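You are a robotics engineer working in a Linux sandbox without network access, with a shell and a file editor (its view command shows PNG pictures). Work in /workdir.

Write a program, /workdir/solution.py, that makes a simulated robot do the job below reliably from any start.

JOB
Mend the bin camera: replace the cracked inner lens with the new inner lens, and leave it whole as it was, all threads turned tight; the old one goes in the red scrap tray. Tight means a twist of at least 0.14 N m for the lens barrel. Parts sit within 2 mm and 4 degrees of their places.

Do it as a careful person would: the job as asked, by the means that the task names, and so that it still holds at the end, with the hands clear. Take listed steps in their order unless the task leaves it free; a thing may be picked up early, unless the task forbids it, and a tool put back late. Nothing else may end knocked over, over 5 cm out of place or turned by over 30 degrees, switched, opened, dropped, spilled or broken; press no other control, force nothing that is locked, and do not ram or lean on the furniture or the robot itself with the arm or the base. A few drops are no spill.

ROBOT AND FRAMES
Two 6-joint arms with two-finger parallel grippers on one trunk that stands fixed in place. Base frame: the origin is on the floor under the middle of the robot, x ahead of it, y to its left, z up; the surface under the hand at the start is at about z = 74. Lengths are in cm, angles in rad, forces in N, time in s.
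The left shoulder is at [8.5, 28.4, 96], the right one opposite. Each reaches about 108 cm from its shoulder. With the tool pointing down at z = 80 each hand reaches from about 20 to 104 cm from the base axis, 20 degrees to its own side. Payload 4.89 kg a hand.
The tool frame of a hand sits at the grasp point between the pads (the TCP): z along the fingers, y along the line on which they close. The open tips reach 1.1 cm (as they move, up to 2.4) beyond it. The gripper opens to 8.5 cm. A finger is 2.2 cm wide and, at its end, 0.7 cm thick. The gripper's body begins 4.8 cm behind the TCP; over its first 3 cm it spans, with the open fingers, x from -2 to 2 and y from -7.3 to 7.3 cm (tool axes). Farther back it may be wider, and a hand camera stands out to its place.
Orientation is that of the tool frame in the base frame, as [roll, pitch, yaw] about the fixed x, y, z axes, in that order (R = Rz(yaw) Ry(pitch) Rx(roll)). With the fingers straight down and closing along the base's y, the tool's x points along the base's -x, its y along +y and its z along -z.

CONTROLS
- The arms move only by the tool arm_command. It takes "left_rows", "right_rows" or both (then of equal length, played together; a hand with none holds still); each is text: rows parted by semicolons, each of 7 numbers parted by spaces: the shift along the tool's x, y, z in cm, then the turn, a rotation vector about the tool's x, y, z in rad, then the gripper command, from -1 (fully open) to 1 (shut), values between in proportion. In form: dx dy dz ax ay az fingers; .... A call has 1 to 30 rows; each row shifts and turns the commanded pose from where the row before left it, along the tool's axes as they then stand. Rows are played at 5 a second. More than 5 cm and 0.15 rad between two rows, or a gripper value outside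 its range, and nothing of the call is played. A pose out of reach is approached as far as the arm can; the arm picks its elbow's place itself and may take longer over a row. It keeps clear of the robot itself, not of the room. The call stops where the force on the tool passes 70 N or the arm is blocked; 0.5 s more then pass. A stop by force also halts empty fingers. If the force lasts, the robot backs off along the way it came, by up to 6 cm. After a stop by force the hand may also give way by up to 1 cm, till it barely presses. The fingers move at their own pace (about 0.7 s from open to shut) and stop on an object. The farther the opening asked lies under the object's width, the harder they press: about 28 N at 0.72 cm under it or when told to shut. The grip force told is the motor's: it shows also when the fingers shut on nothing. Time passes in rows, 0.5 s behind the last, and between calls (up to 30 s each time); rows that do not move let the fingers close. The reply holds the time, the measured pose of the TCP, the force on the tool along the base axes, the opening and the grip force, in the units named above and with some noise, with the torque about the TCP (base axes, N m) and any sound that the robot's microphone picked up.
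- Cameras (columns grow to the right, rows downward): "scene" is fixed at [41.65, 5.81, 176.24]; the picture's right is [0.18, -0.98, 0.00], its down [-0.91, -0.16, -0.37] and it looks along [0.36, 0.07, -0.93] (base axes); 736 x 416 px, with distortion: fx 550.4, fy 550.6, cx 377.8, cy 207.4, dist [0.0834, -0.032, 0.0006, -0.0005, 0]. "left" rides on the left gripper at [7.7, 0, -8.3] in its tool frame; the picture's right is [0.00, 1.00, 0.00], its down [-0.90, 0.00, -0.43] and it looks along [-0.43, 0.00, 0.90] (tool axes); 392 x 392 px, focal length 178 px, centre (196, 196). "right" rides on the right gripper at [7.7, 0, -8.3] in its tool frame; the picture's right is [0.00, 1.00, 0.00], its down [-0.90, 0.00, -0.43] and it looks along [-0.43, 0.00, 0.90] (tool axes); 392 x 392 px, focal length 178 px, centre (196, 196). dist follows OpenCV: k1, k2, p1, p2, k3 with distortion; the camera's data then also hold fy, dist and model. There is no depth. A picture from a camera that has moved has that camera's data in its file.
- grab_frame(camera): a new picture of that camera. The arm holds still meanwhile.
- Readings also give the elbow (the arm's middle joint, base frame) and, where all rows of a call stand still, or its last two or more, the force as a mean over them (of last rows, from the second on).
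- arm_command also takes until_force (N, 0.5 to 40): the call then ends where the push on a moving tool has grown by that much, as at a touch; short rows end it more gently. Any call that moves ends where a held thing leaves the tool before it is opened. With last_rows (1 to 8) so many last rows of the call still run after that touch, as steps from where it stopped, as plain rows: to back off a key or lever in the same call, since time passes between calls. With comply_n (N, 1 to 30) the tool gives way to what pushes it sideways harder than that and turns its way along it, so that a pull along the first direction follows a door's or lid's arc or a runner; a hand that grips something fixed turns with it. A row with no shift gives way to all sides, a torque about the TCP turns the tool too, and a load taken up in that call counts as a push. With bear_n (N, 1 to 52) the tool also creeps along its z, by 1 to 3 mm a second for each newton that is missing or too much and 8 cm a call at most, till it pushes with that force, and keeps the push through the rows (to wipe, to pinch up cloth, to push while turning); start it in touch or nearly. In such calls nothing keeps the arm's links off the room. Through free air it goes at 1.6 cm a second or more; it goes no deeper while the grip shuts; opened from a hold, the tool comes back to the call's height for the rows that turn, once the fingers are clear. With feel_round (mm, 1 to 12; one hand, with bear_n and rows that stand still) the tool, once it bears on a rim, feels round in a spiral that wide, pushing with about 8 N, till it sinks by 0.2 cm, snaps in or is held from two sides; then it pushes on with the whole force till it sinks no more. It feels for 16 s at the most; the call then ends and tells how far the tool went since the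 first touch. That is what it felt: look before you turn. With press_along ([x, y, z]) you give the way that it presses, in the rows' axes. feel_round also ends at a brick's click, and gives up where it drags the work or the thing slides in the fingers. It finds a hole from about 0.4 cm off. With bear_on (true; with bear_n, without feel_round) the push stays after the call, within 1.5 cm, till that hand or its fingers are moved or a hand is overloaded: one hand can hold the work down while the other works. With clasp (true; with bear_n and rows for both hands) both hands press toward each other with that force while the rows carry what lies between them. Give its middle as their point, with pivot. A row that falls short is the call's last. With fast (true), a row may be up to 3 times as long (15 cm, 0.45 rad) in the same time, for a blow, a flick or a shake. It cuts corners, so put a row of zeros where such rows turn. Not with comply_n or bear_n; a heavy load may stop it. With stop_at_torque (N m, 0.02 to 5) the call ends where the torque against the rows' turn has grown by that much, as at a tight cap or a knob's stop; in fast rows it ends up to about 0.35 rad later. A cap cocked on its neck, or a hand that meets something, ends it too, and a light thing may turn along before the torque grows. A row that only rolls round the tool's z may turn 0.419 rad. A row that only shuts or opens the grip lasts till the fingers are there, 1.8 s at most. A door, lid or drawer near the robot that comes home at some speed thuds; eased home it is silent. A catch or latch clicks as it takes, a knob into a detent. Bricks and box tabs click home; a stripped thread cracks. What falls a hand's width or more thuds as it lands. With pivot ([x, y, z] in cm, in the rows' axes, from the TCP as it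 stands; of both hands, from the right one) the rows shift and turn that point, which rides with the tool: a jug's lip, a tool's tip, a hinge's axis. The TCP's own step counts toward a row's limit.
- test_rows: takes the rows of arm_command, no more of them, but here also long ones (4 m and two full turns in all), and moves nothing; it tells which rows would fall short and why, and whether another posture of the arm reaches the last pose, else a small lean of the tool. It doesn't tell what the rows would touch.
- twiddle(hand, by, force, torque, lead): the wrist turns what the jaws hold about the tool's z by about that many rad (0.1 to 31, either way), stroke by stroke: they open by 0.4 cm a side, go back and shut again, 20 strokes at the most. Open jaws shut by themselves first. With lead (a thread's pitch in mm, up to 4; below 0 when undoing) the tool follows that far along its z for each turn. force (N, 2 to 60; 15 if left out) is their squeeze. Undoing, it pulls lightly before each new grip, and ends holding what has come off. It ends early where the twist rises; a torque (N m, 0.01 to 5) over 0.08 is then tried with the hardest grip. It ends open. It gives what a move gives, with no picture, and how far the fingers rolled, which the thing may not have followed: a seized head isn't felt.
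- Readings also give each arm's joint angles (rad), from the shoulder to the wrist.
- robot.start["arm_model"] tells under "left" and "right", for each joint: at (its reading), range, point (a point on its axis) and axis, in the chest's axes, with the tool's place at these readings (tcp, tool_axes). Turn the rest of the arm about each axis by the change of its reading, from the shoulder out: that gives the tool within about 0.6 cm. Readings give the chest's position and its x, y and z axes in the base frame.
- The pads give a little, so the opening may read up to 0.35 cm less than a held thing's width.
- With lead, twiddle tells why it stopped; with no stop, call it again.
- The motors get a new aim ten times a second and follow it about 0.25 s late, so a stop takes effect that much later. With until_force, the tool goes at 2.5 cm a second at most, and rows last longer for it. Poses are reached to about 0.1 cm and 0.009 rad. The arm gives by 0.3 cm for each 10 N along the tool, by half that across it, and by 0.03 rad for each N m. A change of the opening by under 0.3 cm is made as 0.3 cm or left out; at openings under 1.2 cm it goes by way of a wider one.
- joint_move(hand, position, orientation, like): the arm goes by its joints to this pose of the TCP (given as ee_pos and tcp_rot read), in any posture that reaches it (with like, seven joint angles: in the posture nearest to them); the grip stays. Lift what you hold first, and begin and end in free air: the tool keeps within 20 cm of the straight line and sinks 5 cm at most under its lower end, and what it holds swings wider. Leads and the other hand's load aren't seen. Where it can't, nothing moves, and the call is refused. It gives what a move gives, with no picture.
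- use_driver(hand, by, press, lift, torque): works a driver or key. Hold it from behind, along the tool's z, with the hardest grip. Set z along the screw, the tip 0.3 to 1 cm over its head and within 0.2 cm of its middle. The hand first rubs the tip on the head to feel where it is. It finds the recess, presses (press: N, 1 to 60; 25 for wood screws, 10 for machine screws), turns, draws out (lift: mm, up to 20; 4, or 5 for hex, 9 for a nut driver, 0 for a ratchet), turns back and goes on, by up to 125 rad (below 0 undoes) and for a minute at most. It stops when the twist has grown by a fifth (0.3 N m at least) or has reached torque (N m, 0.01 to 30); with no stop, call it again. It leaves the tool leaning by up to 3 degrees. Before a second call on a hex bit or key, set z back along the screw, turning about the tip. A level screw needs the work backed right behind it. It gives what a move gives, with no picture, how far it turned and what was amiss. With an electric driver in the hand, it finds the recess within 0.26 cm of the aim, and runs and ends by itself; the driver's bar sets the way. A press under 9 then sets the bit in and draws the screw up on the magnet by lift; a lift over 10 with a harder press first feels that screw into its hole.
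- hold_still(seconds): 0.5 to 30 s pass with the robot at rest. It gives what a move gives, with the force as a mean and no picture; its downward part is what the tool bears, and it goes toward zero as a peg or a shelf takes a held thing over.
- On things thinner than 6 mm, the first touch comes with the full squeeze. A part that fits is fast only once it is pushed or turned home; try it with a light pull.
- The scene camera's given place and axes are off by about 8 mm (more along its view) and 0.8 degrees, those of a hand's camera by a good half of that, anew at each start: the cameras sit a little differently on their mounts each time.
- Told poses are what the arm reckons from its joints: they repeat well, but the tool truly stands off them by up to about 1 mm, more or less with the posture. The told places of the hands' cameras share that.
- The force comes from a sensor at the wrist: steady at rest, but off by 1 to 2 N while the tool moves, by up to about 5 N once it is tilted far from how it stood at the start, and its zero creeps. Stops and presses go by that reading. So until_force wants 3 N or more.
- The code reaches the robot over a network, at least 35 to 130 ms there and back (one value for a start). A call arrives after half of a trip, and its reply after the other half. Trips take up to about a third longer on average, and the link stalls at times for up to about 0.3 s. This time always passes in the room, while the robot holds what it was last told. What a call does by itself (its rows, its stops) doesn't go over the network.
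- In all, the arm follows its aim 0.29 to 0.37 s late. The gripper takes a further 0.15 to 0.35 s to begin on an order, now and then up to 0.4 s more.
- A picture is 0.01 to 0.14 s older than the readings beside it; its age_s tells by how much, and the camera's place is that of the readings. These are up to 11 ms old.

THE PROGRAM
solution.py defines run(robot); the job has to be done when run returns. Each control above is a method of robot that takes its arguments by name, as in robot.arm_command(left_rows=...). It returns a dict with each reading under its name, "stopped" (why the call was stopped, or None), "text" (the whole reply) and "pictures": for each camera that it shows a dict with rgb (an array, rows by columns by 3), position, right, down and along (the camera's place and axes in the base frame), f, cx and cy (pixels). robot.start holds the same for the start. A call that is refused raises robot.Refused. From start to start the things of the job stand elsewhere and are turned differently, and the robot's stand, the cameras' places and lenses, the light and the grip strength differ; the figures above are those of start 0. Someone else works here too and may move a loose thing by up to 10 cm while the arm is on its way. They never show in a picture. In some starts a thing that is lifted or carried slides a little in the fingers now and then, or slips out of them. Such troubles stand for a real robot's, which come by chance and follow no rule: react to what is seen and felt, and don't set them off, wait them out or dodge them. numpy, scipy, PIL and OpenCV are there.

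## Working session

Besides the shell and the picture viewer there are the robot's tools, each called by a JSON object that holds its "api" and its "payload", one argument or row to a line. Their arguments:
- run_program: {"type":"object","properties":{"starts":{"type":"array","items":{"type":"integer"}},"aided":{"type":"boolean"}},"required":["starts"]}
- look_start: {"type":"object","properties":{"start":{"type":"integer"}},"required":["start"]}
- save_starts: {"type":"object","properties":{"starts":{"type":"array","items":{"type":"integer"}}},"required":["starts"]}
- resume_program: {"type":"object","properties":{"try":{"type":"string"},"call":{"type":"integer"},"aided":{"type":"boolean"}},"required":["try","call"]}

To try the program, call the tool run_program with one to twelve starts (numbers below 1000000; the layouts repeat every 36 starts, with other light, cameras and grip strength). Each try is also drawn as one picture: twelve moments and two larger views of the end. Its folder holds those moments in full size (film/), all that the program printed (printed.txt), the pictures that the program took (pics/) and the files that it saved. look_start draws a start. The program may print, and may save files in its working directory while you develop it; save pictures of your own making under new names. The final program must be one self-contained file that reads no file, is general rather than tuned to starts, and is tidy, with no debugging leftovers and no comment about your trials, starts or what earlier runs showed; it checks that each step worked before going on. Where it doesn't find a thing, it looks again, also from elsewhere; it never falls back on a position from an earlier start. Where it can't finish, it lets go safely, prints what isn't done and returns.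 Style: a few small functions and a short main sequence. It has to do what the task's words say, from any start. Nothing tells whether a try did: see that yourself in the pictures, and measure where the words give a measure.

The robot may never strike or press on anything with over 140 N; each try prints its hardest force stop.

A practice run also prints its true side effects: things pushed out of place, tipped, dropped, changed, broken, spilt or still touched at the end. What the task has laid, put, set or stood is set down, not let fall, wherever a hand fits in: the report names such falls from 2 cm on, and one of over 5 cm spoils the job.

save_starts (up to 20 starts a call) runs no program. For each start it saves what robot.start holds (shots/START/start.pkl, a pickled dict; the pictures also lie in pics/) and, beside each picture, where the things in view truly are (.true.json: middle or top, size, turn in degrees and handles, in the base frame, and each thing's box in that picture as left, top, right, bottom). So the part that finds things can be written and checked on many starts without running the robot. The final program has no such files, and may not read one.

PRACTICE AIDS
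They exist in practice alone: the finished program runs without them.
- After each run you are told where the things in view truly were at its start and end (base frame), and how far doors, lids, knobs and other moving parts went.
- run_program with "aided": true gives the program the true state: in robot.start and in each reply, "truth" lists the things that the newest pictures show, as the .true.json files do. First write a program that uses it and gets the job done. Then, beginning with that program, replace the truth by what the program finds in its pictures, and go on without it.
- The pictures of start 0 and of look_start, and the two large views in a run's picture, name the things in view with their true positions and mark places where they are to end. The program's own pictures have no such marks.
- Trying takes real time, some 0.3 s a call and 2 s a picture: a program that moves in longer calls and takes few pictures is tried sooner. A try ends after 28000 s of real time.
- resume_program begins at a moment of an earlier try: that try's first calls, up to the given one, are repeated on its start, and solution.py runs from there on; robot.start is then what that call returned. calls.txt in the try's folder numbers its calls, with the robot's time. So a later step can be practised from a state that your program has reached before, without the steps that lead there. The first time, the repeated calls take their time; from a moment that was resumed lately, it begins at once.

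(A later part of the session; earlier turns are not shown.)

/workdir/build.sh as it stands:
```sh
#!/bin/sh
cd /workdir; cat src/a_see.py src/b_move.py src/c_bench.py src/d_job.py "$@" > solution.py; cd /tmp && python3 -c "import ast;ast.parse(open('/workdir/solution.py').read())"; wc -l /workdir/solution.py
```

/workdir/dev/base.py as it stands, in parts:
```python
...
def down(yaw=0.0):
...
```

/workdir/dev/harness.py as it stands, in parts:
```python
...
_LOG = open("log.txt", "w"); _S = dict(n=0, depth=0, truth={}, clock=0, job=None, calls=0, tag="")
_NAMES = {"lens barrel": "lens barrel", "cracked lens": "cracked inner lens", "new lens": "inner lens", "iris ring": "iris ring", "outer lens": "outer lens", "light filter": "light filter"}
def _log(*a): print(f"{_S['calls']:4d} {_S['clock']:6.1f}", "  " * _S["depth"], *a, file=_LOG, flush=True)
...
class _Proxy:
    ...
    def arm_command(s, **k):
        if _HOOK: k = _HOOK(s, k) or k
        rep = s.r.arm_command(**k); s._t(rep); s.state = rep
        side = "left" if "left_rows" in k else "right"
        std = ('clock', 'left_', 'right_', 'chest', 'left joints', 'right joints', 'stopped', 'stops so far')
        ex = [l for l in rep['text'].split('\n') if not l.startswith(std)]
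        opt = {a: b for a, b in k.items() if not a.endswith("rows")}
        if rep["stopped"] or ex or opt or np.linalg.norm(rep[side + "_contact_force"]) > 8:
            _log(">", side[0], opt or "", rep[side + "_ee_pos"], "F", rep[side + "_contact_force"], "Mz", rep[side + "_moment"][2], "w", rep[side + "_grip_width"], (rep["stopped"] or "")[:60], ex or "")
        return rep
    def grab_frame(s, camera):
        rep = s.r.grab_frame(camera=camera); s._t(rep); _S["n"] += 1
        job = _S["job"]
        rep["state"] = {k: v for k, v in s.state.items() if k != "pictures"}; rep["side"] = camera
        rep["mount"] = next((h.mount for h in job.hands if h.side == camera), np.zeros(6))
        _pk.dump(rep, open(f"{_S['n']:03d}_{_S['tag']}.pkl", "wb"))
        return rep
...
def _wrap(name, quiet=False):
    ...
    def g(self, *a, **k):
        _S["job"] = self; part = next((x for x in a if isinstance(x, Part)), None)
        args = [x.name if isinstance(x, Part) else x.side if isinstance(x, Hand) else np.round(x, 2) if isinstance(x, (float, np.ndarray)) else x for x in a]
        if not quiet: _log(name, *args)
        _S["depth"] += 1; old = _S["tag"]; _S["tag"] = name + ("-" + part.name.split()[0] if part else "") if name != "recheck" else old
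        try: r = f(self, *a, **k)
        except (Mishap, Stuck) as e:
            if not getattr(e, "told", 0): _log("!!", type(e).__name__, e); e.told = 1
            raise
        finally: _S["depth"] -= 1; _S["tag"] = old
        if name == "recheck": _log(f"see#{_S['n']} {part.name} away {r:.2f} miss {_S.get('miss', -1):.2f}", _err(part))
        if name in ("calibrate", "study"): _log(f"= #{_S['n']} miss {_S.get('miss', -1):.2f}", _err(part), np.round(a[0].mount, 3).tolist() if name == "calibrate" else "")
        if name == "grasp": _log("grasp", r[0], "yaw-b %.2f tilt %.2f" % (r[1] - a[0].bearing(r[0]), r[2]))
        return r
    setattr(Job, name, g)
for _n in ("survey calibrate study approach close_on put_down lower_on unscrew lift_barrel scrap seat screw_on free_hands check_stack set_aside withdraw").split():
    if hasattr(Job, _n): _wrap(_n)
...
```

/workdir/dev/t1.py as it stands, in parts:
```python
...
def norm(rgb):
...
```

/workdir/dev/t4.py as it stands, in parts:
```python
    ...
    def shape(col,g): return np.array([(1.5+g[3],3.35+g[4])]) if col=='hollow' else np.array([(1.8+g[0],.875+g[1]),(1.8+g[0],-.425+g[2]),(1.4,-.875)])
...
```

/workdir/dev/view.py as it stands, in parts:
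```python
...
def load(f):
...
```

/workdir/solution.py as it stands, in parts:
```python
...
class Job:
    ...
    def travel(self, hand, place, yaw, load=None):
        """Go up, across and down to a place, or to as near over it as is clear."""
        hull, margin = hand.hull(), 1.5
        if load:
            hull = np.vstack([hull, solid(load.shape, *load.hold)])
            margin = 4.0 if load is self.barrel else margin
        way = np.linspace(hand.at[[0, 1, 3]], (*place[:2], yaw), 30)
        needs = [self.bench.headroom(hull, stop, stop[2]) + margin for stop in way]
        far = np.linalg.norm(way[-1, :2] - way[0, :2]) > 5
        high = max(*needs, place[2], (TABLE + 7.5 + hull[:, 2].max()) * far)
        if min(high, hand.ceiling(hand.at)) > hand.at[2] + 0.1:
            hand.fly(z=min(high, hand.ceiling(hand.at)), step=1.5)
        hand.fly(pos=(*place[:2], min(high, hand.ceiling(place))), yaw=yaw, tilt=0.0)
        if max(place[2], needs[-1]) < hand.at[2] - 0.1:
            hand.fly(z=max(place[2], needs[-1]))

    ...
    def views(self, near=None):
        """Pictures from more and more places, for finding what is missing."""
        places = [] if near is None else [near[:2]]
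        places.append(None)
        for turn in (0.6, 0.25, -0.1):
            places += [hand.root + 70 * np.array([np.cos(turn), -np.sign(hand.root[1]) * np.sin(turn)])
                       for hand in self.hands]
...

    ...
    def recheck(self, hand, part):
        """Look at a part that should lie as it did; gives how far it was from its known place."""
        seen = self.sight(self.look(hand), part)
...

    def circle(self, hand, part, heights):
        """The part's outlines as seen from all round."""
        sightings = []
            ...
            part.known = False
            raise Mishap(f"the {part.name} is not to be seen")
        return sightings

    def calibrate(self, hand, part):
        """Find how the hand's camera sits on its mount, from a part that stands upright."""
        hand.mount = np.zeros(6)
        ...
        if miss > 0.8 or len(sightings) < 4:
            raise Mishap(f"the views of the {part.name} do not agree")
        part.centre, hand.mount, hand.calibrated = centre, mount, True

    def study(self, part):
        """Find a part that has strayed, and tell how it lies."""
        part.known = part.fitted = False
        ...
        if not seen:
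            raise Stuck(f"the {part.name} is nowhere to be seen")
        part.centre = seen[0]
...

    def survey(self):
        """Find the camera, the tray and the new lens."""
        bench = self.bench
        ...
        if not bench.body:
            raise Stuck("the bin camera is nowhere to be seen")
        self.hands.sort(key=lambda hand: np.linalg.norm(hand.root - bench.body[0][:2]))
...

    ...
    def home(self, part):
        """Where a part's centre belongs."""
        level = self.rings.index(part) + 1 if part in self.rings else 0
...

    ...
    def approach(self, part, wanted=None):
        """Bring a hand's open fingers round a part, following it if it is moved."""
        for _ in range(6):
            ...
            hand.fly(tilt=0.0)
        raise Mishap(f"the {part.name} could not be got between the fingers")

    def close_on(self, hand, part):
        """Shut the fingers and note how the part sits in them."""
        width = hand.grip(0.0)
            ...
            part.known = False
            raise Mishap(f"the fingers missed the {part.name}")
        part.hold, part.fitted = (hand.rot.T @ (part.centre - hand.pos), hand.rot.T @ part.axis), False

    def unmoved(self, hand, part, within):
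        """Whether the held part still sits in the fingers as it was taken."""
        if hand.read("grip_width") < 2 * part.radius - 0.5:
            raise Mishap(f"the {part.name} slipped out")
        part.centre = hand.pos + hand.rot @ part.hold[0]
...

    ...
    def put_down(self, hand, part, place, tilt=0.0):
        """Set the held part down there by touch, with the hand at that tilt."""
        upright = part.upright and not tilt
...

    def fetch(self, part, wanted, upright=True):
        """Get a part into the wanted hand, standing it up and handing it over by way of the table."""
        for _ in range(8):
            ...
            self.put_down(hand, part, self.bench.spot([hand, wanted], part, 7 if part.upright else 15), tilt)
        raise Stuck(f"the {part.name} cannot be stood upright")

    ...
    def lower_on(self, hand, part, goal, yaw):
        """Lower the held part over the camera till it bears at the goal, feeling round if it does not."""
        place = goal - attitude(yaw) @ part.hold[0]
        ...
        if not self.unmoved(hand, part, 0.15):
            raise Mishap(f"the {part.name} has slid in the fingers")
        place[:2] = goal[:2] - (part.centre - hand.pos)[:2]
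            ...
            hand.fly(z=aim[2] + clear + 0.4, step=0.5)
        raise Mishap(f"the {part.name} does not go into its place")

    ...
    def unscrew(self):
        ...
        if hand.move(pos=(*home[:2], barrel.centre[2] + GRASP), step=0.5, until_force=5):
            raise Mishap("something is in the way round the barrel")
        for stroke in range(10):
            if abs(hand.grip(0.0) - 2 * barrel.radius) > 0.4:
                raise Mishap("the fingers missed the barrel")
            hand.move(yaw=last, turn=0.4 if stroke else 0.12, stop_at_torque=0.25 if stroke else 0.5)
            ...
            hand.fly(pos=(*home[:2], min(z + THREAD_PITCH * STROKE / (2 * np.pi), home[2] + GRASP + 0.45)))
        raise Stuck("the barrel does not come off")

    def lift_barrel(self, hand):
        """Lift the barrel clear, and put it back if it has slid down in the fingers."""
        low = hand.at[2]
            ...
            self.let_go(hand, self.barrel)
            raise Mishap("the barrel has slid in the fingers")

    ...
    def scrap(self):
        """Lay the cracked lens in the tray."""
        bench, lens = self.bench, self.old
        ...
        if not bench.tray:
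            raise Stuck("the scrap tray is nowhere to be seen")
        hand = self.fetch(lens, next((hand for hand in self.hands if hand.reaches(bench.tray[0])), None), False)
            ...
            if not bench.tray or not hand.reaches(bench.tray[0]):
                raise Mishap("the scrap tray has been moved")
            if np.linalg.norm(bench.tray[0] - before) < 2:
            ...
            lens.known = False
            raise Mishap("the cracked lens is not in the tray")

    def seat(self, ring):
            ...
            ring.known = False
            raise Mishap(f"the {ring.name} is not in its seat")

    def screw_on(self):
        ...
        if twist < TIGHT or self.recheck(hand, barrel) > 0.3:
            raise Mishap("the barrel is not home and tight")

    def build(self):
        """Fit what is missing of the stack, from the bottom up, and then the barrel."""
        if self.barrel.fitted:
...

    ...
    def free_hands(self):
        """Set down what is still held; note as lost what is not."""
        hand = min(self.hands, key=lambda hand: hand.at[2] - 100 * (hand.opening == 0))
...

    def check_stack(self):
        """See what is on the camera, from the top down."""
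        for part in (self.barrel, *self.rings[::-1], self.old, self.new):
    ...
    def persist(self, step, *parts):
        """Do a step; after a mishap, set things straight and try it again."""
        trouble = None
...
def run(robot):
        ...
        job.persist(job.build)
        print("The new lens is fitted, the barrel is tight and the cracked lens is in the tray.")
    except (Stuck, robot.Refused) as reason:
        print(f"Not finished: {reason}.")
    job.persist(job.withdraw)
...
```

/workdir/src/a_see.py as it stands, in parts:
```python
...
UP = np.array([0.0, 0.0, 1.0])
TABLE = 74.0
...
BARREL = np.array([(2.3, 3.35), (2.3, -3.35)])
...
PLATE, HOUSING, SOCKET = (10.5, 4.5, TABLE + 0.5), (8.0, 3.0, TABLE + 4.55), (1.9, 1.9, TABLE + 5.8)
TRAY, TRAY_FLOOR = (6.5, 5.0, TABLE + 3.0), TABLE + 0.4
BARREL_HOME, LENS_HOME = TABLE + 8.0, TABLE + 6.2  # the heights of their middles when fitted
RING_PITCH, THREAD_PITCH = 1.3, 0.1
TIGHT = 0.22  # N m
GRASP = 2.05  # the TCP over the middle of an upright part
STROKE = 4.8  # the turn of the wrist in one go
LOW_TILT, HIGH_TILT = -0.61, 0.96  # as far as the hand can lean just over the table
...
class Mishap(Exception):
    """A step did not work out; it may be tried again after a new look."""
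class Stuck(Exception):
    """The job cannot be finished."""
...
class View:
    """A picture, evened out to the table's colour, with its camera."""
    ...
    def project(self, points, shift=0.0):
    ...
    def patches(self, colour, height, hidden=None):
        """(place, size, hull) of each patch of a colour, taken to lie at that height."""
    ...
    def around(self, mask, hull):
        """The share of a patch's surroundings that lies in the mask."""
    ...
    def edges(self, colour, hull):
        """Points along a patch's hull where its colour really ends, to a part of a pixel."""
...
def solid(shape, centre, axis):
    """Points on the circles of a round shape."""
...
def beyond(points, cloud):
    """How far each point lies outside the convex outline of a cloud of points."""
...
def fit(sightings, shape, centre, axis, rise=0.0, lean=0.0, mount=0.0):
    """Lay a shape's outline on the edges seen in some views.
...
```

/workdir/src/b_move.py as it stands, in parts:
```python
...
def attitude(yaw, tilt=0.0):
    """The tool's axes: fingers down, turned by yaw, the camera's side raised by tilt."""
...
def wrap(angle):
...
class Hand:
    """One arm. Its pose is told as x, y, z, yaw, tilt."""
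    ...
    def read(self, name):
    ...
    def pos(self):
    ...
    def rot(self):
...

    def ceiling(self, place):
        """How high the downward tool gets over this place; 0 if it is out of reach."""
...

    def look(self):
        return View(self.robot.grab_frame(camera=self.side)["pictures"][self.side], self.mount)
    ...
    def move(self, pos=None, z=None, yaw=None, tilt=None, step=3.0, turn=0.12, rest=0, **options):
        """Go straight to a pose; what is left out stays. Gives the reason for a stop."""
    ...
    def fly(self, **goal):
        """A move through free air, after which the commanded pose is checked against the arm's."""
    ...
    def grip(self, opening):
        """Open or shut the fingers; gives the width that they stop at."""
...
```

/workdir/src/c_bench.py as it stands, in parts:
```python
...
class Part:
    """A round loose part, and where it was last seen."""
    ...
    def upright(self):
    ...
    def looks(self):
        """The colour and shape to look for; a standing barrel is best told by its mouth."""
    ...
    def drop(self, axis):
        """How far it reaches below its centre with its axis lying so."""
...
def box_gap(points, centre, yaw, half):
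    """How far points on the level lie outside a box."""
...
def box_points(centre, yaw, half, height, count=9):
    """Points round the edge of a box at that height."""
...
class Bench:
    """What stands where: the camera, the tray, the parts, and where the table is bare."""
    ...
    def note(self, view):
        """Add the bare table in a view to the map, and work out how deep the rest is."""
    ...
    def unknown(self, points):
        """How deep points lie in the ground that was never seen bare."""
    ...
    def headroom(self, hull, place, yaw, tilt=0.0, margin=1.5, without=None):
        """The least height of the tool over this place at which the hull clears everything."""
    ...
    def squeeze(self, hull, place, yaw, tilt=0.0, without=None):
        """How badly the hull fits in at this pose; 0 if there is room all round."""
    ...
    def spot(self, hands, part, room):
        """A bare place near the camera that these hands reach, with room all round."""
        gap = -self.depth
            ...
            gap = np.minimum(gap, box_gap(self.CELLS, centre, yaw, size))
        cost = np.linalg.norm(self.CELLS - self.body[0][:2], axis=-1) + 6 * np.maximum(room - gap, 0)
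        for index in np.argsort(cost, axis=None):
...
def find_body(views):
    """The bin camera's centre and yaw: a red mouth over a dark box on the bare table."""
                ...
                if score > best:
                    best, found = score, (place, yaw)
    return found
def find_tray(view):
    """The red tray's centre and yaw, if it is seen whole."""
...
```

```bash
cd /workdir; python3 - <<'EOF'
s=open('src/b_move.py').read()
a=s.index('    def ceiling('); b=s.index('    def look(')
s=s[:a]+'''    def ceiling(self, place, yaw=0.0, tilt=0.0):
        """How high the tool gets over this place; 0 if it is out of reach."""
        along = attitude(yaw, tilt)[:, 2]
        wrist = place[:2] - 24.2 * along[:2] - self.root
        lean = np.arctan2(along[:2] @ wrist / np.linalg.norm(wrist), -along[2])
        span = np.sqrt(max(wrist @ wrist - 13.4 ** 2, 0)) - 10 * np.cos(lean)
        if not 20 < span < 81.4:
            return 0.0
        return 96 + np.sqrt(81.4 ** 2 - span ** 2) + 10 * np.sin(lean) + 24.2 * along[2]

    def reaches(self, place):
        return self.ceiling(place) > TABLE + 13

    def nearest(self, place):
        """This place, or the nearest one at its height that the downward tool reaches."""
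        inward = np.r_[self.root - place[:2], 0.0] / 200
        return next((place + n * inward for n in range(120) if self.ceiling(place + n * inward) > place[2]), place)

'''+s[b:]
open('src/b_move.py','w').write(s)
s=open('src/c_bench.py').read()
s=s.replace('''        """A bare place near the camera that these hands reach, with room all round."""''','''        """A bare place in front of the camera that these hands reach, with room all round."""''')
s=s.replace("cost = np.linalg.norm(self.CELLS - self.body[0][:2], axis=-1) + 6 * np.maximum(room - gap, 0)","cost = np.linalg.norm(self.CELLS - self.body[0] + (12, 0), axis=-1) + 6 * np.maximum(room - gap, 0)")
s=s.replace("best, found = score, (place, yaw)","best, found = score, (place[:2], yaw)")
open('src/c_bench.py','w').write(s)
EOF
cat > src/d_job.py <<'EOF'


# ---------------------------------------------------------------- the job

class Job:
    """One hand works at a time, while the other waits at its side."""

    def __init__(self, robot):
        self.robot = robot
        self.hands = [Hand(robot, "left"), Hand(robot, "right")]
        self.hand = self.main = self.hands[0]
        self.barrel = Part("lens barrel", "black", BARREL)
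        self.old, self.new = Part("cracked lens", "blue"), Part("new lens", "blue")
        self.rings = [Part("iris ring", "yellow"), Part("outer lens", "green"), Part("light filter", "red")]
        self.bench = Bench([self.barrel, self.old, self.new, *self.rings])

    # Getting about

    def nearer(self, place):
        return min(self.hands, key=lambda hand: np.linalg.norm(hand.root - place[:2]))

    def use(self, place, wanted=None):
        """Work on with the wanted hand if it reaches the place, else with the nearer one."""
        wanted = wanted or self.main
        chosen = wanted if wanted.reaches(place) else self.nearer(place)
        self.park([hand for hand in self.hands if hand is not chosen])
        self.hand = chosen
        return chosen

    def park(self, hands):
        for self.hand in hands:
            place = np.r_[self.hand.root + (39, 6 * np.sign(self.hand.root[1])), TABLE + 31]
            if np.linalg.norm(self.hand.at[:3] - place) > 1:
                self.travel(place, 0.0)

    def travel(self, place, yaw, tilt=0.0, load=None):
        """Go up, across and down to a place, or to as near over it as is clear."""
        hand = self.hand
        hull = np.vstack([hand.hull(), solid(load.shape, *load.hold)]) if load else hand.hull()
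        way = np.linspace(hand.at, (*place, yaw, tilt), 30)
        needs = [self.bench.headroom(hull, pose, *pose[3:]) + (4.0 if load is self.barrel else 1.5) for pose in way]
        far = np.linalg.norm(way[-1, :2] - way[0, :2]) > 5
        high = max(*needs, place[2], (TABLE + 7.5 + hull[:, 2].max()) * far)
        start, end = (min(high, hand.ceiling(pose, *pose[3:])) for pose in way[[0, -1]])
        if start > hand.at[2] + 0.1:
            hand.fly(z=start, step=1.5)
        hand.fly(pos=(*place[:2], max(end, place[2])), yaw=yaw, tilt=tilt)
        if max(place[2], needs[-1]) < end - 0.1:
            hand.fly(z=max(place[2], needs[-1]))

    # Finding things

    def look(self, place=None, turn=0.0):
        """A picture by the working hand, from where it is or from over a place."""
        if place is not None:
            self.travel(self.hand.nearest(place), self.hand.bearing(place) + turn)
        view = self.hand.look()
        self.bench.note(view)
        return view

    def views(self, near=None):
        """Pictures from more and more places, for finding what is missing."""
        lookouts = [np.array([x, y]) for x in (75.0, 50.0) for y in (0.0, 30.0, -30.0)]
        for place in [near, None, *lookouts][near is None:]:
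            if place is None:
                self.park(self.hands)
                yield View(self.robot.grab_frame(camera="scene")["pictures"]["scene"])
            else:
                self.use(place)
                yield from (self.look(np.r_[place[:2], TABLE + 22], turn) for turn in (0.0, 2.1, -2.1))

    def sight(self, view, part, within=15.0):
        """Where the patch that is most likely the part puts it, and its outline; or None."""
        (colour, shape), bench = part.looks, self.bench
        middle = part.centre + shape[:, 1].mean() * part.axis
        small, large = 2 * shape[0, 0], np.hypot(2 * shape[0, 0], np.ptp(shape[:, 1]))
        body = np.vstack([box_points(*bench.body, np.add(size, 0.3), size[2]) for size in (PLATE, HOUSING)])
        twins = [other.centre for other in bench.parts
                 if other is not part and other.colour == colour and other.centre is not None]
        best = within, None
        for place, size, hull in view.patches(colour, middle[2], body if colour == "black" else None):
            away = np.linalg.norm(place - middle)
            if not 0.7 * small < size < (1.3 if part.known else 2.0) * large:
                continue
            if away > 1 and any(beyond(view.project(twin[None]), hull)[0] < 0 for twin in twins):
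                continue
            if away > 2 and (view.around(view.paper, hull) > 0.6 or bench.unknown(place[None, :2])[0] > 5
                             or part is not self.old and bench.support(place) == TRAY_FLOOR):
                continue
            cost = away + 2 * abs(size - np.clip(size, small, large))
            if cost < best[0]:
                best = cost, (place - middle + part.centre, (view, view.edges(colour, hull)))
        return best[1]

    def recheck(self, part):
        """Look at a part that should lie as it did; gives how far it was from its known place."""
        seen = self.sight(self.look(), part)
        if seen:
            miss, centre, _, _ = fit([seen[1]], part.looks[1], seen[0], part.axis)
            if miss < 1.1:
                away, part.centre = np.linalg.norm(centre - part.centre), centre
                return away
        part.known = False
        return np.inf

    def circle(self, part, heights):
        """The part's outlines as seen from all round."""
        sightings = []
        self.hand.grip(8.5)
        for turn, height in zip((0.0, 2.1, -2.1, 0.0), heights):
            seen = self.sight(self.look(part.centre + height * UP, turn), part)
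            if seen:
                part.centre = seen[0]
                sightings.append(seen[1])
        if len(sightings) < 2:
            part.known = False
            raise Mishap(f"the {part.name} is not to be seen")
        return sightings

    def calibrate(self, part):
        """Find how the hand's camera sits on its mount, from a part that stands upright."""
        self.hand.mount = np.zeros(6)
        sightings = self.circle(part, np.array([8.0, 3.0, 3.0, 0.0]) + GRASP)
        miss, centre, _, mount = fit(sightings, part.looks[1], part.centre, UP, mount=1.0)
        if miss > 0.9:
            raise Mishap(f"the views of the {part.name} do not agree")
        part.centre, self.hand.mount, self.hand.calibrated = centre, mount, True

    def study(self, part):
        """Find a part that has strayed, and tell how it lies."""
        part.known = part.fitted = False
        part.centre = np.r_[part.centre[:2], TABLE + part.radius]
        seen = first(self.sight(view, part, 200.0) for view in self.views(part.centre))
        if not seen:
            raise Stuck(f"the {part.name} is nowhere to be seen")
        part.centre = seen[0]
        unsure = not self.use(part.centre).calibrated
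        sightings = self.circle(part, np.array([10.0, 6.0, 6.0, 4.0]) + 2 * part.half)
        tries = []
        for axis in (UP, -UP, *(np.array([np.cos(a), np.sin(a), 0]) for a in np.arange(6) * np.pi / 3)):
            miss, centre, axis, _ = fit(sightings, part.shape, part.centre, axis, 3.0, 0.4, unsure)
            gap = centre[2] - part.drop(axis) - self.bench.support(centre)
            tries.append((miss + 0.5 * min(abs(gap), 0.6), miss, gap, centre, axis))
        _, miss, gap, centre, axis = min(tries, key=lambda entry: entry[0])
        if miss > 1.5:
            raise Mishap(f"the views of the {part.name} do not agree")
        if abs(axis[2]) > 0.985 and abs(gap) < 0.25:
            axis, centre[2] = UP * np.sign(axis[2]), self.bench.support(centre) + part.half
        part.centre, part.axis, part.known = centre, axis, True

    def survey(self):
        """Find the camera, the tray and the new lens."""
        bench = self.bench
        views = [View(picture) for picture in self.robot.start["pictures"].values()]
        for view in views:
            bench.note(view)
        bench.body = find_body(views) or first(find_body([view]) for view in self.views())
        if not bench.body:
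            raise Stuck("the bin camera is nowhere to be seen")
        self.main = self.nearer(bench.body[0])
        self.use(bench.body[0])
        views.insert(0, self.look(np.r_[bench.body[0] - (8, 0), TABLE + 26]))
        bench.body = find_body(views[:1]) or bench.body
        for part in (self.old, *self.rings, self.barrel):
            part.centre, part.known, part.fitted = self.home(part), True, True
        bench.tray = first(map(find_tray, views))
        self.new.centre = np.r_[bench.body[0], TABLE + self.new.half]
        seen = first(self.sight(view, self.new, 200.0) for view in views)
        if seen:
            self.new.centre = seen[0]
        else:
            self.study(self.new)
        self.use(bench.body[0])
        self.calibrate(self.barrel)
        self.set_axis(self.barrel.centre[:2])

    def set_axis(self, place):
        """Take this place for the axis of the camera's socket and of all that is fitted on it."""
        self.bench.body = place, self.bench.body[1]
        for part in self.bench.parts:
            if part.fitted:
                part.centre = self.home(part)

    def home(self, part):
        """Where a part's centre belongs."""
        level = self.rings.index(part) + 1 if part in self.rings else 0
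        return np.r_[self.bench.body[0], BARREL_HOME if part is self.barrel else LENS_HOME + level * RING_PITCH]

    # Handling

    def roomiest(self, poses, part=None):
        """Of some (place, yaw, tilt, dislike), the pose in reach that leaves the hand most room."""
        hand, hull = self.hand, self.hand.hull()
        poses = [pose for pose in poses if hand.ceiling(*pose[:3]) > pose[0][2] + 7
                 and abs(pose[1] - hand.bearing(pose[0])) < 2.9]
        if not poses:
            raise Stuck("a part lies out of reach")
        return min(poses, key=lambda pose: self.bench.squeeze(hull, *pose[:3], part) + pose[3])[:3]

    def grasp(self, part):
        """The place, yaw and tilt at which to take a part, if may be so that it can be stood up."""
        bearing, lying = self.hand.bearing(part.centre), abs(part.axis[2]) < 0.7
        ways = [(turn, 0.0, 0.03 * abs(turn) + 2 * (part.axis[2] < 0.7)) for turn in np.linspace(-2.8, 2.8, 29)]
        ways += [(turn, np.sign(abs(turn) - 1) * tilt, 3 + tilt)
                 for turn in (-2.8, -2.4, -0.5, 0.0, 0.5, 2.4, 2.8) for tilt in (0.15, 0.3, 0.45, 0.6)]
        if lying:
            toward = np.arctan2(-part.axis[1], -part.axis[0]) - bearing
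            ways += [(wrap(toward), 0.0, 0.0), (wrap(toward + np.pi), 0.0, 1.0)]
        elif part.axis[2] < 0:
            ways += [(turn, LOW_TILT, 0.0) for turn in SIDEWAYS]
        point = part.centre + 1.8 * part.axis * (lying and part is self.barrel)
        floor = part.centre[2] - part.drop(part.axis)
        poses = []
        for turn, tilt, dislike in ways:
            depth = 1.1 if tilt or lying and part is self.barrel else 1.7 if lying else GRASP
            place = point - depth * attitude(bearing + turn, tilt)[:, 2]
            place[2] = max(place[2], floor + 2.8)
            poses.append((place, bearing + turn, tilt, dislike))
        return self.roomiest(poses, part)

    def approach(self, part, wanted):
        """Bring a hand's open fingers round a part, following it if it is moved."""
        for _ in range(6):
            if not part.known:
                self.study(part)
            hand = self.use(part.centre, wanted)
            if part.upright and not hand.calibrated:
                self.calibrate(part)
                if part.fitted:
                    self.set_axis((part.centre[:2] + self.bench.body[0]) / 2)
            hand.grip(2 * part.radius + 2.8)
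            place, yaw, tilt = self.grasp(part)
            offset = place - part.centre
            self.travel(hand.nearest(place + 4 * UP), yaw)
            if self.recheck(part) > 1.0:
                continue
            self.travel(part.centre + offset + 3 * UP, yaw, tilt)
            if hand.move(pos=part.centre + offset, step=0.5, until_force=5):
                part.known = False
            elif tilt or not part.upright or self.recheck(part) < 0.8:
                return hand.fly(pos=part.centre + offset)
            hand.fly(z=hand.at[2] + 5)
        raise Mishap(f"the {part.name} could not be got between the fingers")

    def close_on(self, part):
        """Shut the fingers and note how the part sits in them."""
        hand, square = self.hand, part.upright and not self.hand.at[4]
        width = hand.grip(0.0)
        if width < 1.2 or square and (abs(width - 2 * part.radius) > 0.4 or self.recheck(part) > 1.0):
            part.known = False
            raise Mishap(f"the fingers missed the {part.name}")
        part.hold, part.fitted = (hand.rot.T @ (part.centre - hand.pos), hand.rot.T @ part.axis), False

    def unmoved(self, part, within):
        """Whether the held part still sits in the fingers as it was taken."""
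        self.check_grip(part)
        part.centre = self.hand.pos + self.hand.rot @ part.hold[0]
        return self.recheck(part) < within

    def check_grip(self, part):
        if self.hand.read("grip_width") < 1.2:
            raise Mishap(f"the {part.name} slipped out")

    def let_go(self, part):
        hand = self.hand
        part.centre, part.axis, part.hold = hand.pos + hand.rot @ part.hold[0], hand.rot @ part.hold[1], None
        hand.grip(2 * part.radius + 2.0)

    def put_down(self, part, place, tilt=0.0):
        """Set the held part down there by touch, with the hand at that tilt."""
        hand, support = self.hand, self.bench.support(place)
        poses = []
        for turn in SIDEWAYS if tilt or not part.upright else (0.0, *SIDEWAYS):
            offset, axis = (attitude(hand.bearing(place) + turn, tilt) @ vector for vector in part.hold)
            goal = np.r_[place, support + part.drop(axis)] - offset
            poses.append((goal, hand.bearing(place) + turn, tilt, 0.01 * len(poses)))
        goal, yaw, _ = self.roomiest(poses)
        self.travel(goal + 1.5 * UP, yaw, 0.0, part)
        if tilt:
            self.travel(goal + 1.5 * UP, yaw, tilt, part)
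        touched = hand.move(z=goal[2] - 0.6, step=0.2, until_force=3)
        self.check_grip(part)
        self.let_go(part)
        part.known = bool(part.upright and not tilt and touched and abs(hand.pos[2] - goal[2]) < 1.0)
        if part.known:
            part.centre[2], part.axis = support + part.half, UP
            self.recheck(part)
        hand.fly(z=hand.at[2] + 2 * part.half + 2)
        if tilt:
            hand.fly(tilt=0.0)

    def fetch(self, part, wanted, upright=True):
        """Get a part into the wanted hand, standing it up and handing it over by way of the table."""
        for _ in range(8):
            self.approach(part, wanted)
            self.close_on(part)
            tilt, (x, y, z) = self.hand.at[4], part.hold[1]
            if self.hand is wanted and not tilt and (part.upright or not upright):
                return
            if upright and not part.upright and abs(y) < 0.35 and -0.7 < np.arctan2(x, -z) < 2.7:
                tilt = np.clip(np.arctan2(x, -z), LOW_TILT, HIGH_TILT + 0.35 * (part is self.barrel and not tilt))
            room = 7 if part.upright and not tilt else 15
            self.put_down(part, self.bench.spot([self.hand, wanted], part, room), tilt)
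        raise Stuck(f"the {part.name} cannot be stood upright")

    def set_aside(self, part):
        if part.hold is None:
            self.fetch(part, self.main)
        self.put_down(part, self.bench.spot([self.main], part, 7))

    def lower_on(self, part, goal, yaw):
        """Lower the held part over the camera till it bears at the goal, feeling round if it does not."""
        hand, place = self.hand, goal - attitude(yaw) @ part.hold[0]
        self.travel(place + 1.2 * UP, yaw, 0.0, part)
        if not self.unmoved(part, 0.15):
            raise Mishap(f"the {part.name} has slid in the fingers")
        place[:2] = goal[:2] - (part.centre - hand.pos)[:2]
        clear, step = (6.7, 0.25) if part is self.barrel else (0.9, 0.1)
        for dx, dy in ((0, 0), (1, 0), (-1, 0), (0, 1), (0, -1), (2, 0), (-2, 0)):
            aim = place + attitude(yaw) @ (0.1 * dx, 0.1 * dy, 0)
            hand.fly(pos=(*aim[:2], hand.at[2]))
            hand.fly(z=aim[2] + clear, step=0.5)
            if hand.move(z=aim[2] - 0.5, step=step, until_force=4) and hand.pos[2] < aim[2] + 0.17:
                return self.check_grip(part)
            hand.fly(z=aim[2] + clear + 0.4, step=0.5)
        raise Mishap(f"the {part.name} does not go into its place")

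    # The steps

    def unscrew(self):
        barrel, home = self.barrel, self.home(self.barrel)
        hand = self.use(home)
        start, end = hand.bearing(home) + np.array([-STROKE, STROKE]) / 2
        hand.grip(7.4)
        self.travel(barrel.centre + (GRASP + 4) * UP, start)
        if hand.move(pos=(*home[:2], barrel.centre[2] + GRASP), step=0.5, until_force=5):
            raise Mishap("something is in the way round the barrel")
        for stroke in range(10):
            if abs(hand.grip(0.0) - 2 * barrel.radius) > 0.4:
                raise Mishap("the fingers missed the barrel")
            hand.move(yaw=end, turn=0.4 if stroke else 0.12, stop_at_torque=0.25 if stroke else 0.5)
            z = hand.at[2]
            if stroke >= 4 and not hand.move(z=z + 0.5, step=0.1, until_force=5):
                barrel.hold, barrel.fitted = (GRASP * UP, -UP), False
                return self.lift_barrel()
            hand.move(z=z)
            hand.grip(5.6)
            hand.fly(yaw=start, turn=0.4)
            hand.fly(pos=(*home[:2], min(z + THREAD_PITCH * STROKE / (2 * np.pi), home[2] + GRASP + 0.45)))
        raise Stuck("the barrel does not come off")

    def lift_barrel(self):
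        """Lift the barrel clear, and put it back if it has slid down in the fingers."""
        hand, low = self.hand, self.hand.at[2]
        hand.fly(z=min(low + 7.5, hand.ceiling(hand.at)), step=1.0)
        if not self.unmoved(self.barrel, 0.6):
            hand.move(z=low - 0.8, step=0.25, until_force=4)
            self.let_go(self.barrel)
            raise Mishap("the barrel has slid in the fingers")

    def take_off_barrel(self):
        if self.barrel.fitted:
            self.unscrew()
        self.set_aside(self.barrel)

    def scrap(self):
        """Lay the cracked lens in the tray."""
        bench, lens = self.bench, self.old
        bench.tray = bench.tray or first(map(find_tray, self.views()))
        if not bench.tray:
            raise Stuck("the scrap tray is nowhere to be seen")
        self.fetch(lens, self.main if self.main.reaches(bench.tray[0]) else self.nearer(bench.tray[0]), False)
        for _ in range(4):
            before = bench.tray[0]
            self.travel(self.hand.nearest(np.r_[before, TABLE + 14]), self.hand.bearing(before), 0.0, lens)
            bench.tray = find_tray(self.look())
            if not bench.tray or not self.hand.reaches(bench.tray[0]):
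                raise Mishap("the scrap tray has been moved")
            if np.linalg.norm(bench.tray[0] - before) < 2:
                break
        self.put_down(lens, bench.tray[0])
        view = self.look(np.r_[bench.tray[0], TABLE + 14])
        bench.tray, seen = find_tray(view), self.sight(view, lens)
        if not (bench.tray and seen and box_gap(seen[0][:2], *bench.tray, np.add(TRAY, -1.5)) == 0):
            lens.known = False
            raise Mishap("the cracked lens is not in the tray")

    def seat(self, ring):
        self.fetch(ring, self.main)
        home = self.home(ring)
        self.lower_on(ring, home, self.main.bearing(home))
        self.let_go(ring)
        ring.centre, ring.axis = home, UP
        ring.known = ring.fitted = self.recheck(ring) < 0.2
        if not ring.fitted:
            raise Mishap(f"the {ring.name} is not in its seat")

    def screw_on(self):
        barrel, home, hand = self.barrel, self.home(self.barrel), self.main
        start, end = hand.bearing(home) + np.array([STROKE, -STROKE]) / 2
        self.fetch(barrel, hand)
        self.lift_barrel()
        self.lower_on(barrel, home + 0.5 * UP, start)
        self.let_go(barrel)
        barrel.centre, barrel.axis, barrel.fitted = home + 0.4 * UP, UP, True
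        for _ in range(9):
            idle = hand.read("moment")[2]
            hand.grip(0.0)
            hand.move(z=hand.at[2] - 0.08)
            if hand.move(yaw=end, turn=0.2, stop_at_torque=0.1):
                break
            hand.grip(5.6)
            hand.fly(yaw=start, turn=0.4)
            hand.fly(pos=(*home[:2], hand.at[2]))
        for _ in range(12):
            if hand.read("moment")[2] - idle > TIGHT:
                break
            hand.move(yaw=hand.at[3] - 0.05, rest=2)
        twist = hand.read("moment")[2] - idle
        hand.grip(7.0)
        barrel.centre = home
        if twist < TIGHT or self.recheck(barrel) > 0.3:
            raise Mishap("the barrel is not home and tight")

    def build(self):
        """Fit what is missing of the stack, from the bottom up, and then the barrel."""
        if self.barrel.fitted:
            self.take_off_barrel()
        for ring in (self.new, *self.rings):
            if not ring.fitted:
                self.seat(ring)
        self.screw_on()

    # When things go wrong

    def free_hand(self):
        """Set down what is still held; note as lost what is not."""
        hand = self.hand
        for part in self.bench.parts:
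            if part.hold is not None:
                part.known = False
                if hand.grip(0.0) > 1.2:
                    self.put_down(part, self.bench.spot([hand], part, 7), hand.at[4])
                else:
                    self.let_go(part)
        hand.grip(max(hand.opening, 6.5))
        hand.fly(z=min(hand.at[2] + 5, max(hand.ceiling(hand.at, *hand.at[3:]), hand.at[2])))

    def check_stack(self):
        """See what is on the camera, from the top down."""
        for part in (self.barrel, *self.rings[::-1], self.old, self.new):
            home = self.home(part)
            dropped_over = part is self.barrel and np.linalg.norm((part.centre - home)[:2]) < 2
            if part.fitted or dropped_over:
                part.centre, part.axis, part.known, part.fitted = home + 0.3 * UP * dropped_over, UP, True, True
                self.use(home)
                self.travel(home + (GRASP + 3) * UP, self.hand.bearing(home))
                if self.recheck(part) < (0.8 if dropped_over else 0.3):
                    return
                part.known = part.fitted = False

    def persist(self, step, *parts):
        """Do a step; after a mishap, set things straight and try it again."""
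        trouble = None
        for _ in range(8):
            try:
                if trouble:
                    self.free_hand()
                    self.check_stack()
                return step(*parts)
            except Mishap as mishap:
                trouble = mishap
        raise Stuck(str(trouble))

    def withdraw(self):
        self.free_hand()
        self.park(self.hands)


def first(found):
    return next(filter(None, found), None)


def run(robot):
    job = Job(robot)
    try:
        job.persist(job.survey)
        job.persist(job.take_off_barrel)
        job.main.calibrated = False
        for ring in reversed(job.rings):
            job.persist(job.set_aside, ring)
        job.persist(job.scrap)
        job.persist(job.build)
        print("The new lens is fitted, the barrel is tight and the cracked lens is in the tray.")
    except (Stuck, robot.Refused) as reason:
        print(f"Not finished: {reason}.")
    job.persist(job.withdraw)
EOF
sed -i 's/^LOW_TILT, HIGH_TILT = -0.61, 0.96 .*/&\nSIDEWAYS = (1.2, -1.2, 1.5, -1.5, 0.9, -0.9)  # turns of the wrist at which a lean keeps the arm off the table/' src/a_see.py
python3 - <<'EOF'
s=open('/workdir/dev/harness.py').read()
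s=s.replace('np.round(a[0].mount, 3).tolist()','np.round(self.hand.mount, 3).tolist()').replace('r[1] - a[0].bearing(r[0])','r[1] - self.hand.bearing(r[0])').replace('free_hands','free_hand').replace('_log(name, *args)','_log(name, self.hand.side[0], *args)')
open('/workdir/dev/harness.py','w').write(s)
EOF
./build.sh dev/harness.py
cat > lg.sh <<'EOF'
#!/bin/sh
# lg.sh [n-th last run] : compact log
d=$(ls -d /workdir/runs/* | tail -${1:-1} | head -1); echo $d
sed -e 's/stopped in row [0-9]* ([a-z]* hand): //' -e 's/the force on the tool changed.*/TOUCH/' -e "s/{'until_force': \([0-9]*\)}/uf\1/" -e "s/{'stop_at_torque': \([0-9.]*\)}/tq\1/" -e 's/ tilt 0 axis \[0. 0. 1.\]//' -e 's/\[ */[/g' -e 's/\([0-9.]\)  */\1 /g' $d/log.txt | cut -c1-${2:-170}
EOF
chmod +x lg.sh
```

```text
1021 /workdir/solution.py
```

{"api": "run_program", "payload": {
  "starts": [2],
  "aided": true
}}

```text
start 2: the program ran to its end; ended at 570 s after 322 calls; force stops 0; side effects: none; picture: runs/016_start2/film.png
truly, at the start (base frame, cm): inner lens middle [95.7, 33.8, 74.9], turned 104.0 degrees; light filter middle [82.5, 15.0, 84.1], turned -90.0 degrees; lens barrel middle [82.5, 15.0, 82.0], turned -90.0 degrees; red scrap tray top [85.5, -20.0, 74.4], turned 90.0 degrees
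truly, at the end (base frame, cm): light filter middle [82.5, 15.0, 84.1], turned 94.0 degrees; lens barrel middle [82.5, 15.0, 82.0], turned 126.0 degrees; cracked inner lens middle [85.3, -20.0, 75.3], turned -59.0 degrees; red scrap tray top [85.5, -20.0, 74.4], turned 90.0 degrees
The new lens is fitted, the barrel is tight and the cracked lens is in the tray.
```

```bash
cd /workdir; ./lg.sh | grep -v "tq0.25\|uf5\|approach\|close_on\|grasp" | head -170
```

```text
/workdir/runs/016_start2
   0 0.0 survey l
   3 7.3 calibrate l lens barrel
  15 30.6 = #5 miss 0.23 err [-0.02 0.02 0. ] true [82.5 15. 82. ] [0.539, 0.007, -0.796, 0.005, 0.0, 0.001]
  15 30.6 unscrew l
  20 49.7 > l tq0.5 [82.51, 14.98, 84.14] F [-0.3, -0.2, 0.5] Mz -0.01 w 4.56 
  21 52.8 > l tq0.5 [82.49, 14.98, 84.17] F [-0.4, -0.4, 3.0] Mz 0.01 w 4.56 
  53 116.0 lift_barrel l
  55 118.5 see#6 lens barrel away 0.05 miss 0.71 err [-0.11 0.12 0.07] true [82.5 14.9 90.3]
  55 118.5 set_aside l lens barrel
  55 118.5 put_down l lens barrel [70. 15.]
  59 132.1 > l uf3 [70.02, 14.99, 79.46] F [-0.2, -0.3, 0.8] Mz 0.01 w 4.6 TOUCH
  61 133.7 see#7 lens barrel away 0.01 miss 0.84 err [0.13 -0.02 -0.05] true [69.9 15. 77.4]
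  62 135.3 set_aside l light filter
  62 135.3 calibrate l light filter
  74 159.5 = #11 miss 0.48 err [-0.07 0.04 0. ] true [82.5 14.9 84.1] [0.445, 0.18, -0.597, -0.012, -0.005, -0.001]
  78 163.6 see#12 light filter away 0.06 miss 0.42 err [-0.1 0.05 0. ] true [82.5 14.9 84.1]
  81 167.0 see#13 light filter away 0.03 miss 0.32 err [-0.06 0.04 0. ] true [82.5 14.9 84.1]
  84 169.9 see#14 light filter away 0.06 miss 0.39 err [-0.02 0.02 0. ] true [82.4 14.9 84.1]
  84 169.9 put_down l light filter [70. 5.]
  88 179.6 > l uf3 [70.03, 4.94, 76.86] F [0.0, -0.1, 0.7] Mz 0.02 w 3.55 TOUCH
  90 181.2 see#15 light filter away 0.04 miss 0.65 err [0.02 -0.02 -0.03] true [70. 5. 74.9]
  91 182.7 set_aside l outer lens
  95 190.6 see#16 outer lens away 0.11 miss 0.40 err [-0.16 -0.01 0. ] true [82.5 15. 82.8]
  98 194.0 see#17 outer lens away 0.04 miss 0.30 err [-0.12 -0.02 0. ] true [82.5 15. 82.8]
 101 196.8 see#18 outer lens away 0.02 miss 0.33 err [-0.1 -0.03 0. ] true [82.5 15. 82.8]
 101 196.8 put_down l outer lens [70. 25.]
 105 205.8 > l uf3 [70.09, 25.08, 76.91] F [0.0, 0.0, 1.0] Mz 0.01 w 3.55 TOUCH
 107 207.2 see#19 outer lens away 0.08 miss 0.49 err [-0.06 -0.03 -0.03] true [70.1 25. 74.9]
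 108 208.6 set_aside l iris ring
 112 215.7 see#20 iris ring away 0.00 miss 0.43 err [-0.05 -0.02 0. ] true [82.5 15. 81.5]
 115 219.2 see#21 iris ring away 0.03 miss 0.50 err [-0.02 -0.04 0. ] true [82.5 15. 81.5]
 118 221.4 see#22 iris ring away 0.03 miss 0.41 err [-0.05 -0.03 0. ] true [82.5 15. 81.5]
 118 221.4 put_down l iris ring [60. 15.]
 122 229.6 > l uf3 [60.12, 14.94, 76.89] F [0.0, -0.6, 1.4] Mz 0.0 w 3.51 TOUCH
 124 231.1 see#23 iris ring away 0.06 miss 0.56 err [0. -0. -0.03] true [60. 15. 74.9]
 125 232.4 scrap l
 129 237.9 see#24 cracked lens away 0.05 miss 0.42 err [-0.09 -0.02 0. ] true [82.5 15. 80.2]
 132 241.3 see#25 cracked lens away 0.04 miss 0.28 err [-0.06 -0. 0. ] true [82.5 15. 80.2]
 135 244.2 see#26 cracked lens away 0.06 miss 0.25 err [-0.03 -0.05 0. ] true [82.5 15.1 80.2]
 135 244.2 put_down l cracked lens [61. 6.] 0.0
 139 252.7 > l uf3 [61.05, 6.01, 76.87] F [-0.2, -0.4, 1.1] Mz 0.01 w 3.55 TOUCH
 141 254.3 see#27 cracked lens away 0.05 miss 0.18 err [-0.09 0.02 -0.03] true [61.1 6. 74.9]
 144 263.9 calibrate r cracked lens
 160 295.0 = #31 miss 0.41 err [0.09 0.08 -0.03] true [61.1 6. 74.9] [0.081, 0.475, -0.477, -0.028, -0.006, -0.002]
 164 299.0 see#32 cracked lens away 0.02 miss 0.35 err [0.09 0.1 -0.03] true [61.1 6. 74.9]
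 167 302.6 see#33 cracked lens away 0.03 miss 0.24 err [0.1 0.07 -0.03] true [61.1 6. 74.9]
 170 305.4 see#34 cracked lens away 0.05 miss 0.22 err [0.15 0.07 -0.03] true [61.1 6. 74.9] tilt 1 axis [0. 0. 1.]
 173 311.4 put_down r cracked lens [85.42 -19.99]
 175 318.4 > r uf3 [85.37, -19.98, 77.38] F [-0.3, -0.2, 1.1] Mz 0.0 w 3.59 the force on the tool change 
 177 319.8 see#36 cracked lens away inf miss 1.46 err [0.16 0. -0.02] true [85.3 -20. 75.3] UNKNOWN
 181 324.1 seat r new lens
 187 339.8 see#38 new lens away 0.70 miss 0.23 err [-0.1 0.01 -0.03] true [95.7 33.8 74.9]
 190 343.2 see#39 new lens away 0.06 miss 0.23 err [-0.05 -0.01 -0.03] true [95.7 33.8 74.9]
 193 346.2 see#40 new lens away 0.03 miss 0.20 err [-0.07 0. -0.03] true [95.7 33.8 74.9]
 193 346.2 lower_on l new lens [82.45 14.98 80.2 ] -0.34
 197 351.9 see#41 new lens away 0.05 miss 0.28 err [-0.13 0. 0. ] true [82.6 14.9 82.2] tilt 1 axis [0. 0. 1.]
 200 358.1 > l uf4 [82.45, 14.99, 82.29] F [0.1, -0.5, 1.4] Mz 0.0 w 3.59 TOUCH
 202 359.6 see#42 new lens away 0.02 miss 0.29 err [-0.03 -0.03 0. ] true [82.5 15. 80.2]
 202 359.6 seat l iris ring
 207 366.4 see#43 iris ring away 0.03 miss 0.43 err [0.02 0.01 -0.03] true [60. 15. 74.9]
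 210 369.8 see#44 iris ring away 0.02 miss 0.58 err [0. 0.01 -0.03] true [60. 15. 74.9]
 213 372.8 see#45 iris ring away 0.01 miss 0.55 err [0.01 -0. -0.03] true [60. 15. 74.9]
 213 372.8 lower_on l iris ring [82.45 14.98 81.5 ] -0.34
 216 377.5 see#46 iris ring away 0.06 miss 0.56 err [-0.11 0.01 0.02] true [82.5 15. 83.4]
 219 383.1 > l uf4 [82.37, 15.02, 83.52] F [0.1, -0.1, 1.4] Mz 0.01 w 3.51 TOUCH
 221 384.8 see#47 iris ring away 0.02 miss 0.50 err [-0.06 -0.04 0. ] true [82.5 15. 81.5]
 221 384.8 seat l outer lens
 226 391.3 see#48 outer lens away 0.03 miss 0.60 err [-0.04 -0. -0.03] true [70.1 25. 74.9]
 229 394.7 see#49 outer lens away 0.05 miss 0.40 err [-0.08 -0.01 -0.03] true [70.1 25. 74.9]
 232 397.6 see#50 outer lens away 0.05 miss 0.36 err [-0.01 0.05 -0.03] true [70. 24.9 74.9] tilt 1 axis [0. 0. 1.]
 232 397.6 lower_on l outer lens [82.45 14.98 82.8 ] -0.34
 235 402.2 see#51 outer lens away 0.07 miss 0.42 err [-0.11 -0.02 -0.06] true [82.5 15. 84.8] tilt 1 axis [0. 0. 1.]
 238 408.4 > l uf4 [82.41, 14.95, 84.89] F [-0.2, -0.4, 1.3] Mz 0.02 w 3.55 TOUCH
 240 410.0 see#52 outer lens away 0.04 miss 0.25 err [-0.06 -0.05 0. ] true [82.5 15. 82.8]
 240 410.0 seat l light filter
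 245 417.8 see#53 light filter away 0.01 miss 0.66 err [0.02 -0.01 -0.03] true [70. 5. 74.9]
 248 421.3 see#54 light filter away 0.09 miss 0.44 err [0. -0.09 -0.03] true [70. 5. 74.9]
 251 424.2 see#55 light filter away 0.03 miss 0.39 err [0.03 -0.09 -0.03] true [70. 5. 74.9]
 251 424.2 lower_on l light filter [82.45 14.98 84.1 ] -0.34
 254 430.0 see#56 light filter away 0.08 miss 0.77 err [-0.08 0.06 0.01] true [82.5 15. 86. ]
 257 436.2 > l uf4 [82.6, 14.92, 86.15] F [0.0, -0.3, 1.7] Mz 0.02 w 3.55 TOUCH
 259 437.9 see#57 light filter away 0.07 miss 0.26 err [-0.08 -0.01 0. ] true [82.6 15. 84.1]
 259 437.9 screw_on l
 264 444.0 see#58 lens barrel away 0.21 miss 0.06 err [-0.06 0.05 -0.05] true [69.9 15. 77.4]
 267 448.3 see#59 lens barrel away 0.09 miss 0.08 err [0.02 0. -0.05] true [69.9 15. 77.4]
 270 451.3 see#60 lens barrel away 0.04 miss 0.07 err [0.01 0.05 -0.05] true [69.9 15. 77.4]
 270 451.3 lift_barrel l
 272 453.9 see#61 lens barrel away 0.07 miss 0.10 err [0.02 -0.06 -0.02] true [69.8 15.1 84.8]
 272 453.9 lower_on l lens barrel [82.45 14.98 82.5 ] 2.06
 275 461.2 see#62 lens barrel away 0.01 miss 0.16 err [0.04 0. 0.01] true [82.5 15. 92.3]
 278 471.2 > l uf4 [82.49, 15.03, 84.51] F [-0.1, -0.8, 1.1] Mz 0.0 w 4.6 TOUCH
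 282 483.2 > l tq0.1 [82.48, 14.97, 84.44] F [-0.6, -0.4, 1.2] Mz 0.01 w 4.6 
 288 497.5 > l tq0.1 [82.5, 15.02, 84.35] F [0.5, -0.3, 0.7] Mz 0.02 w 4.6 
 294 511.4 > l tq0.1 [82.49, 15.01, 84.29] F [-0.1, -0.3, 0.8] Mz 0.01 w 4.56 
 300 526.2 > l tq0.1 [82.47, 15.0, 84.26] F [3.3, -0.8, 2.1] Mz 0.02 w 4.49 
 306 542.8 > l tq0.1 [82.49, 14.98, 84.15] F [0.7, -0.1, 1.3] Mz 0.03 w 4.49 
 312 553.2 > l tq0.1 [82.49, 15.0, 84.19] F [0.4, -0.1, 1.1] Mz -0.14 w 4.52 the torque grew by the amount  
 318 560.5 see#63 lens barrel away 0.25 miss 0.78 err [-0.17 -0.23 0. ] true [82.5 15. 82. ]
 318 560.5 withdraw l
 318 560.5 free_hand l
 322 570.3 END real 421 {'inner lens': ([82.5, 15.0, 80.2], 0), 'light filter': ([82.5, 15.0, 84.1], 0), 'lens barrel': ([82.5, 15.0, 82.0], 0), 'cracked inner lens': ([8
```

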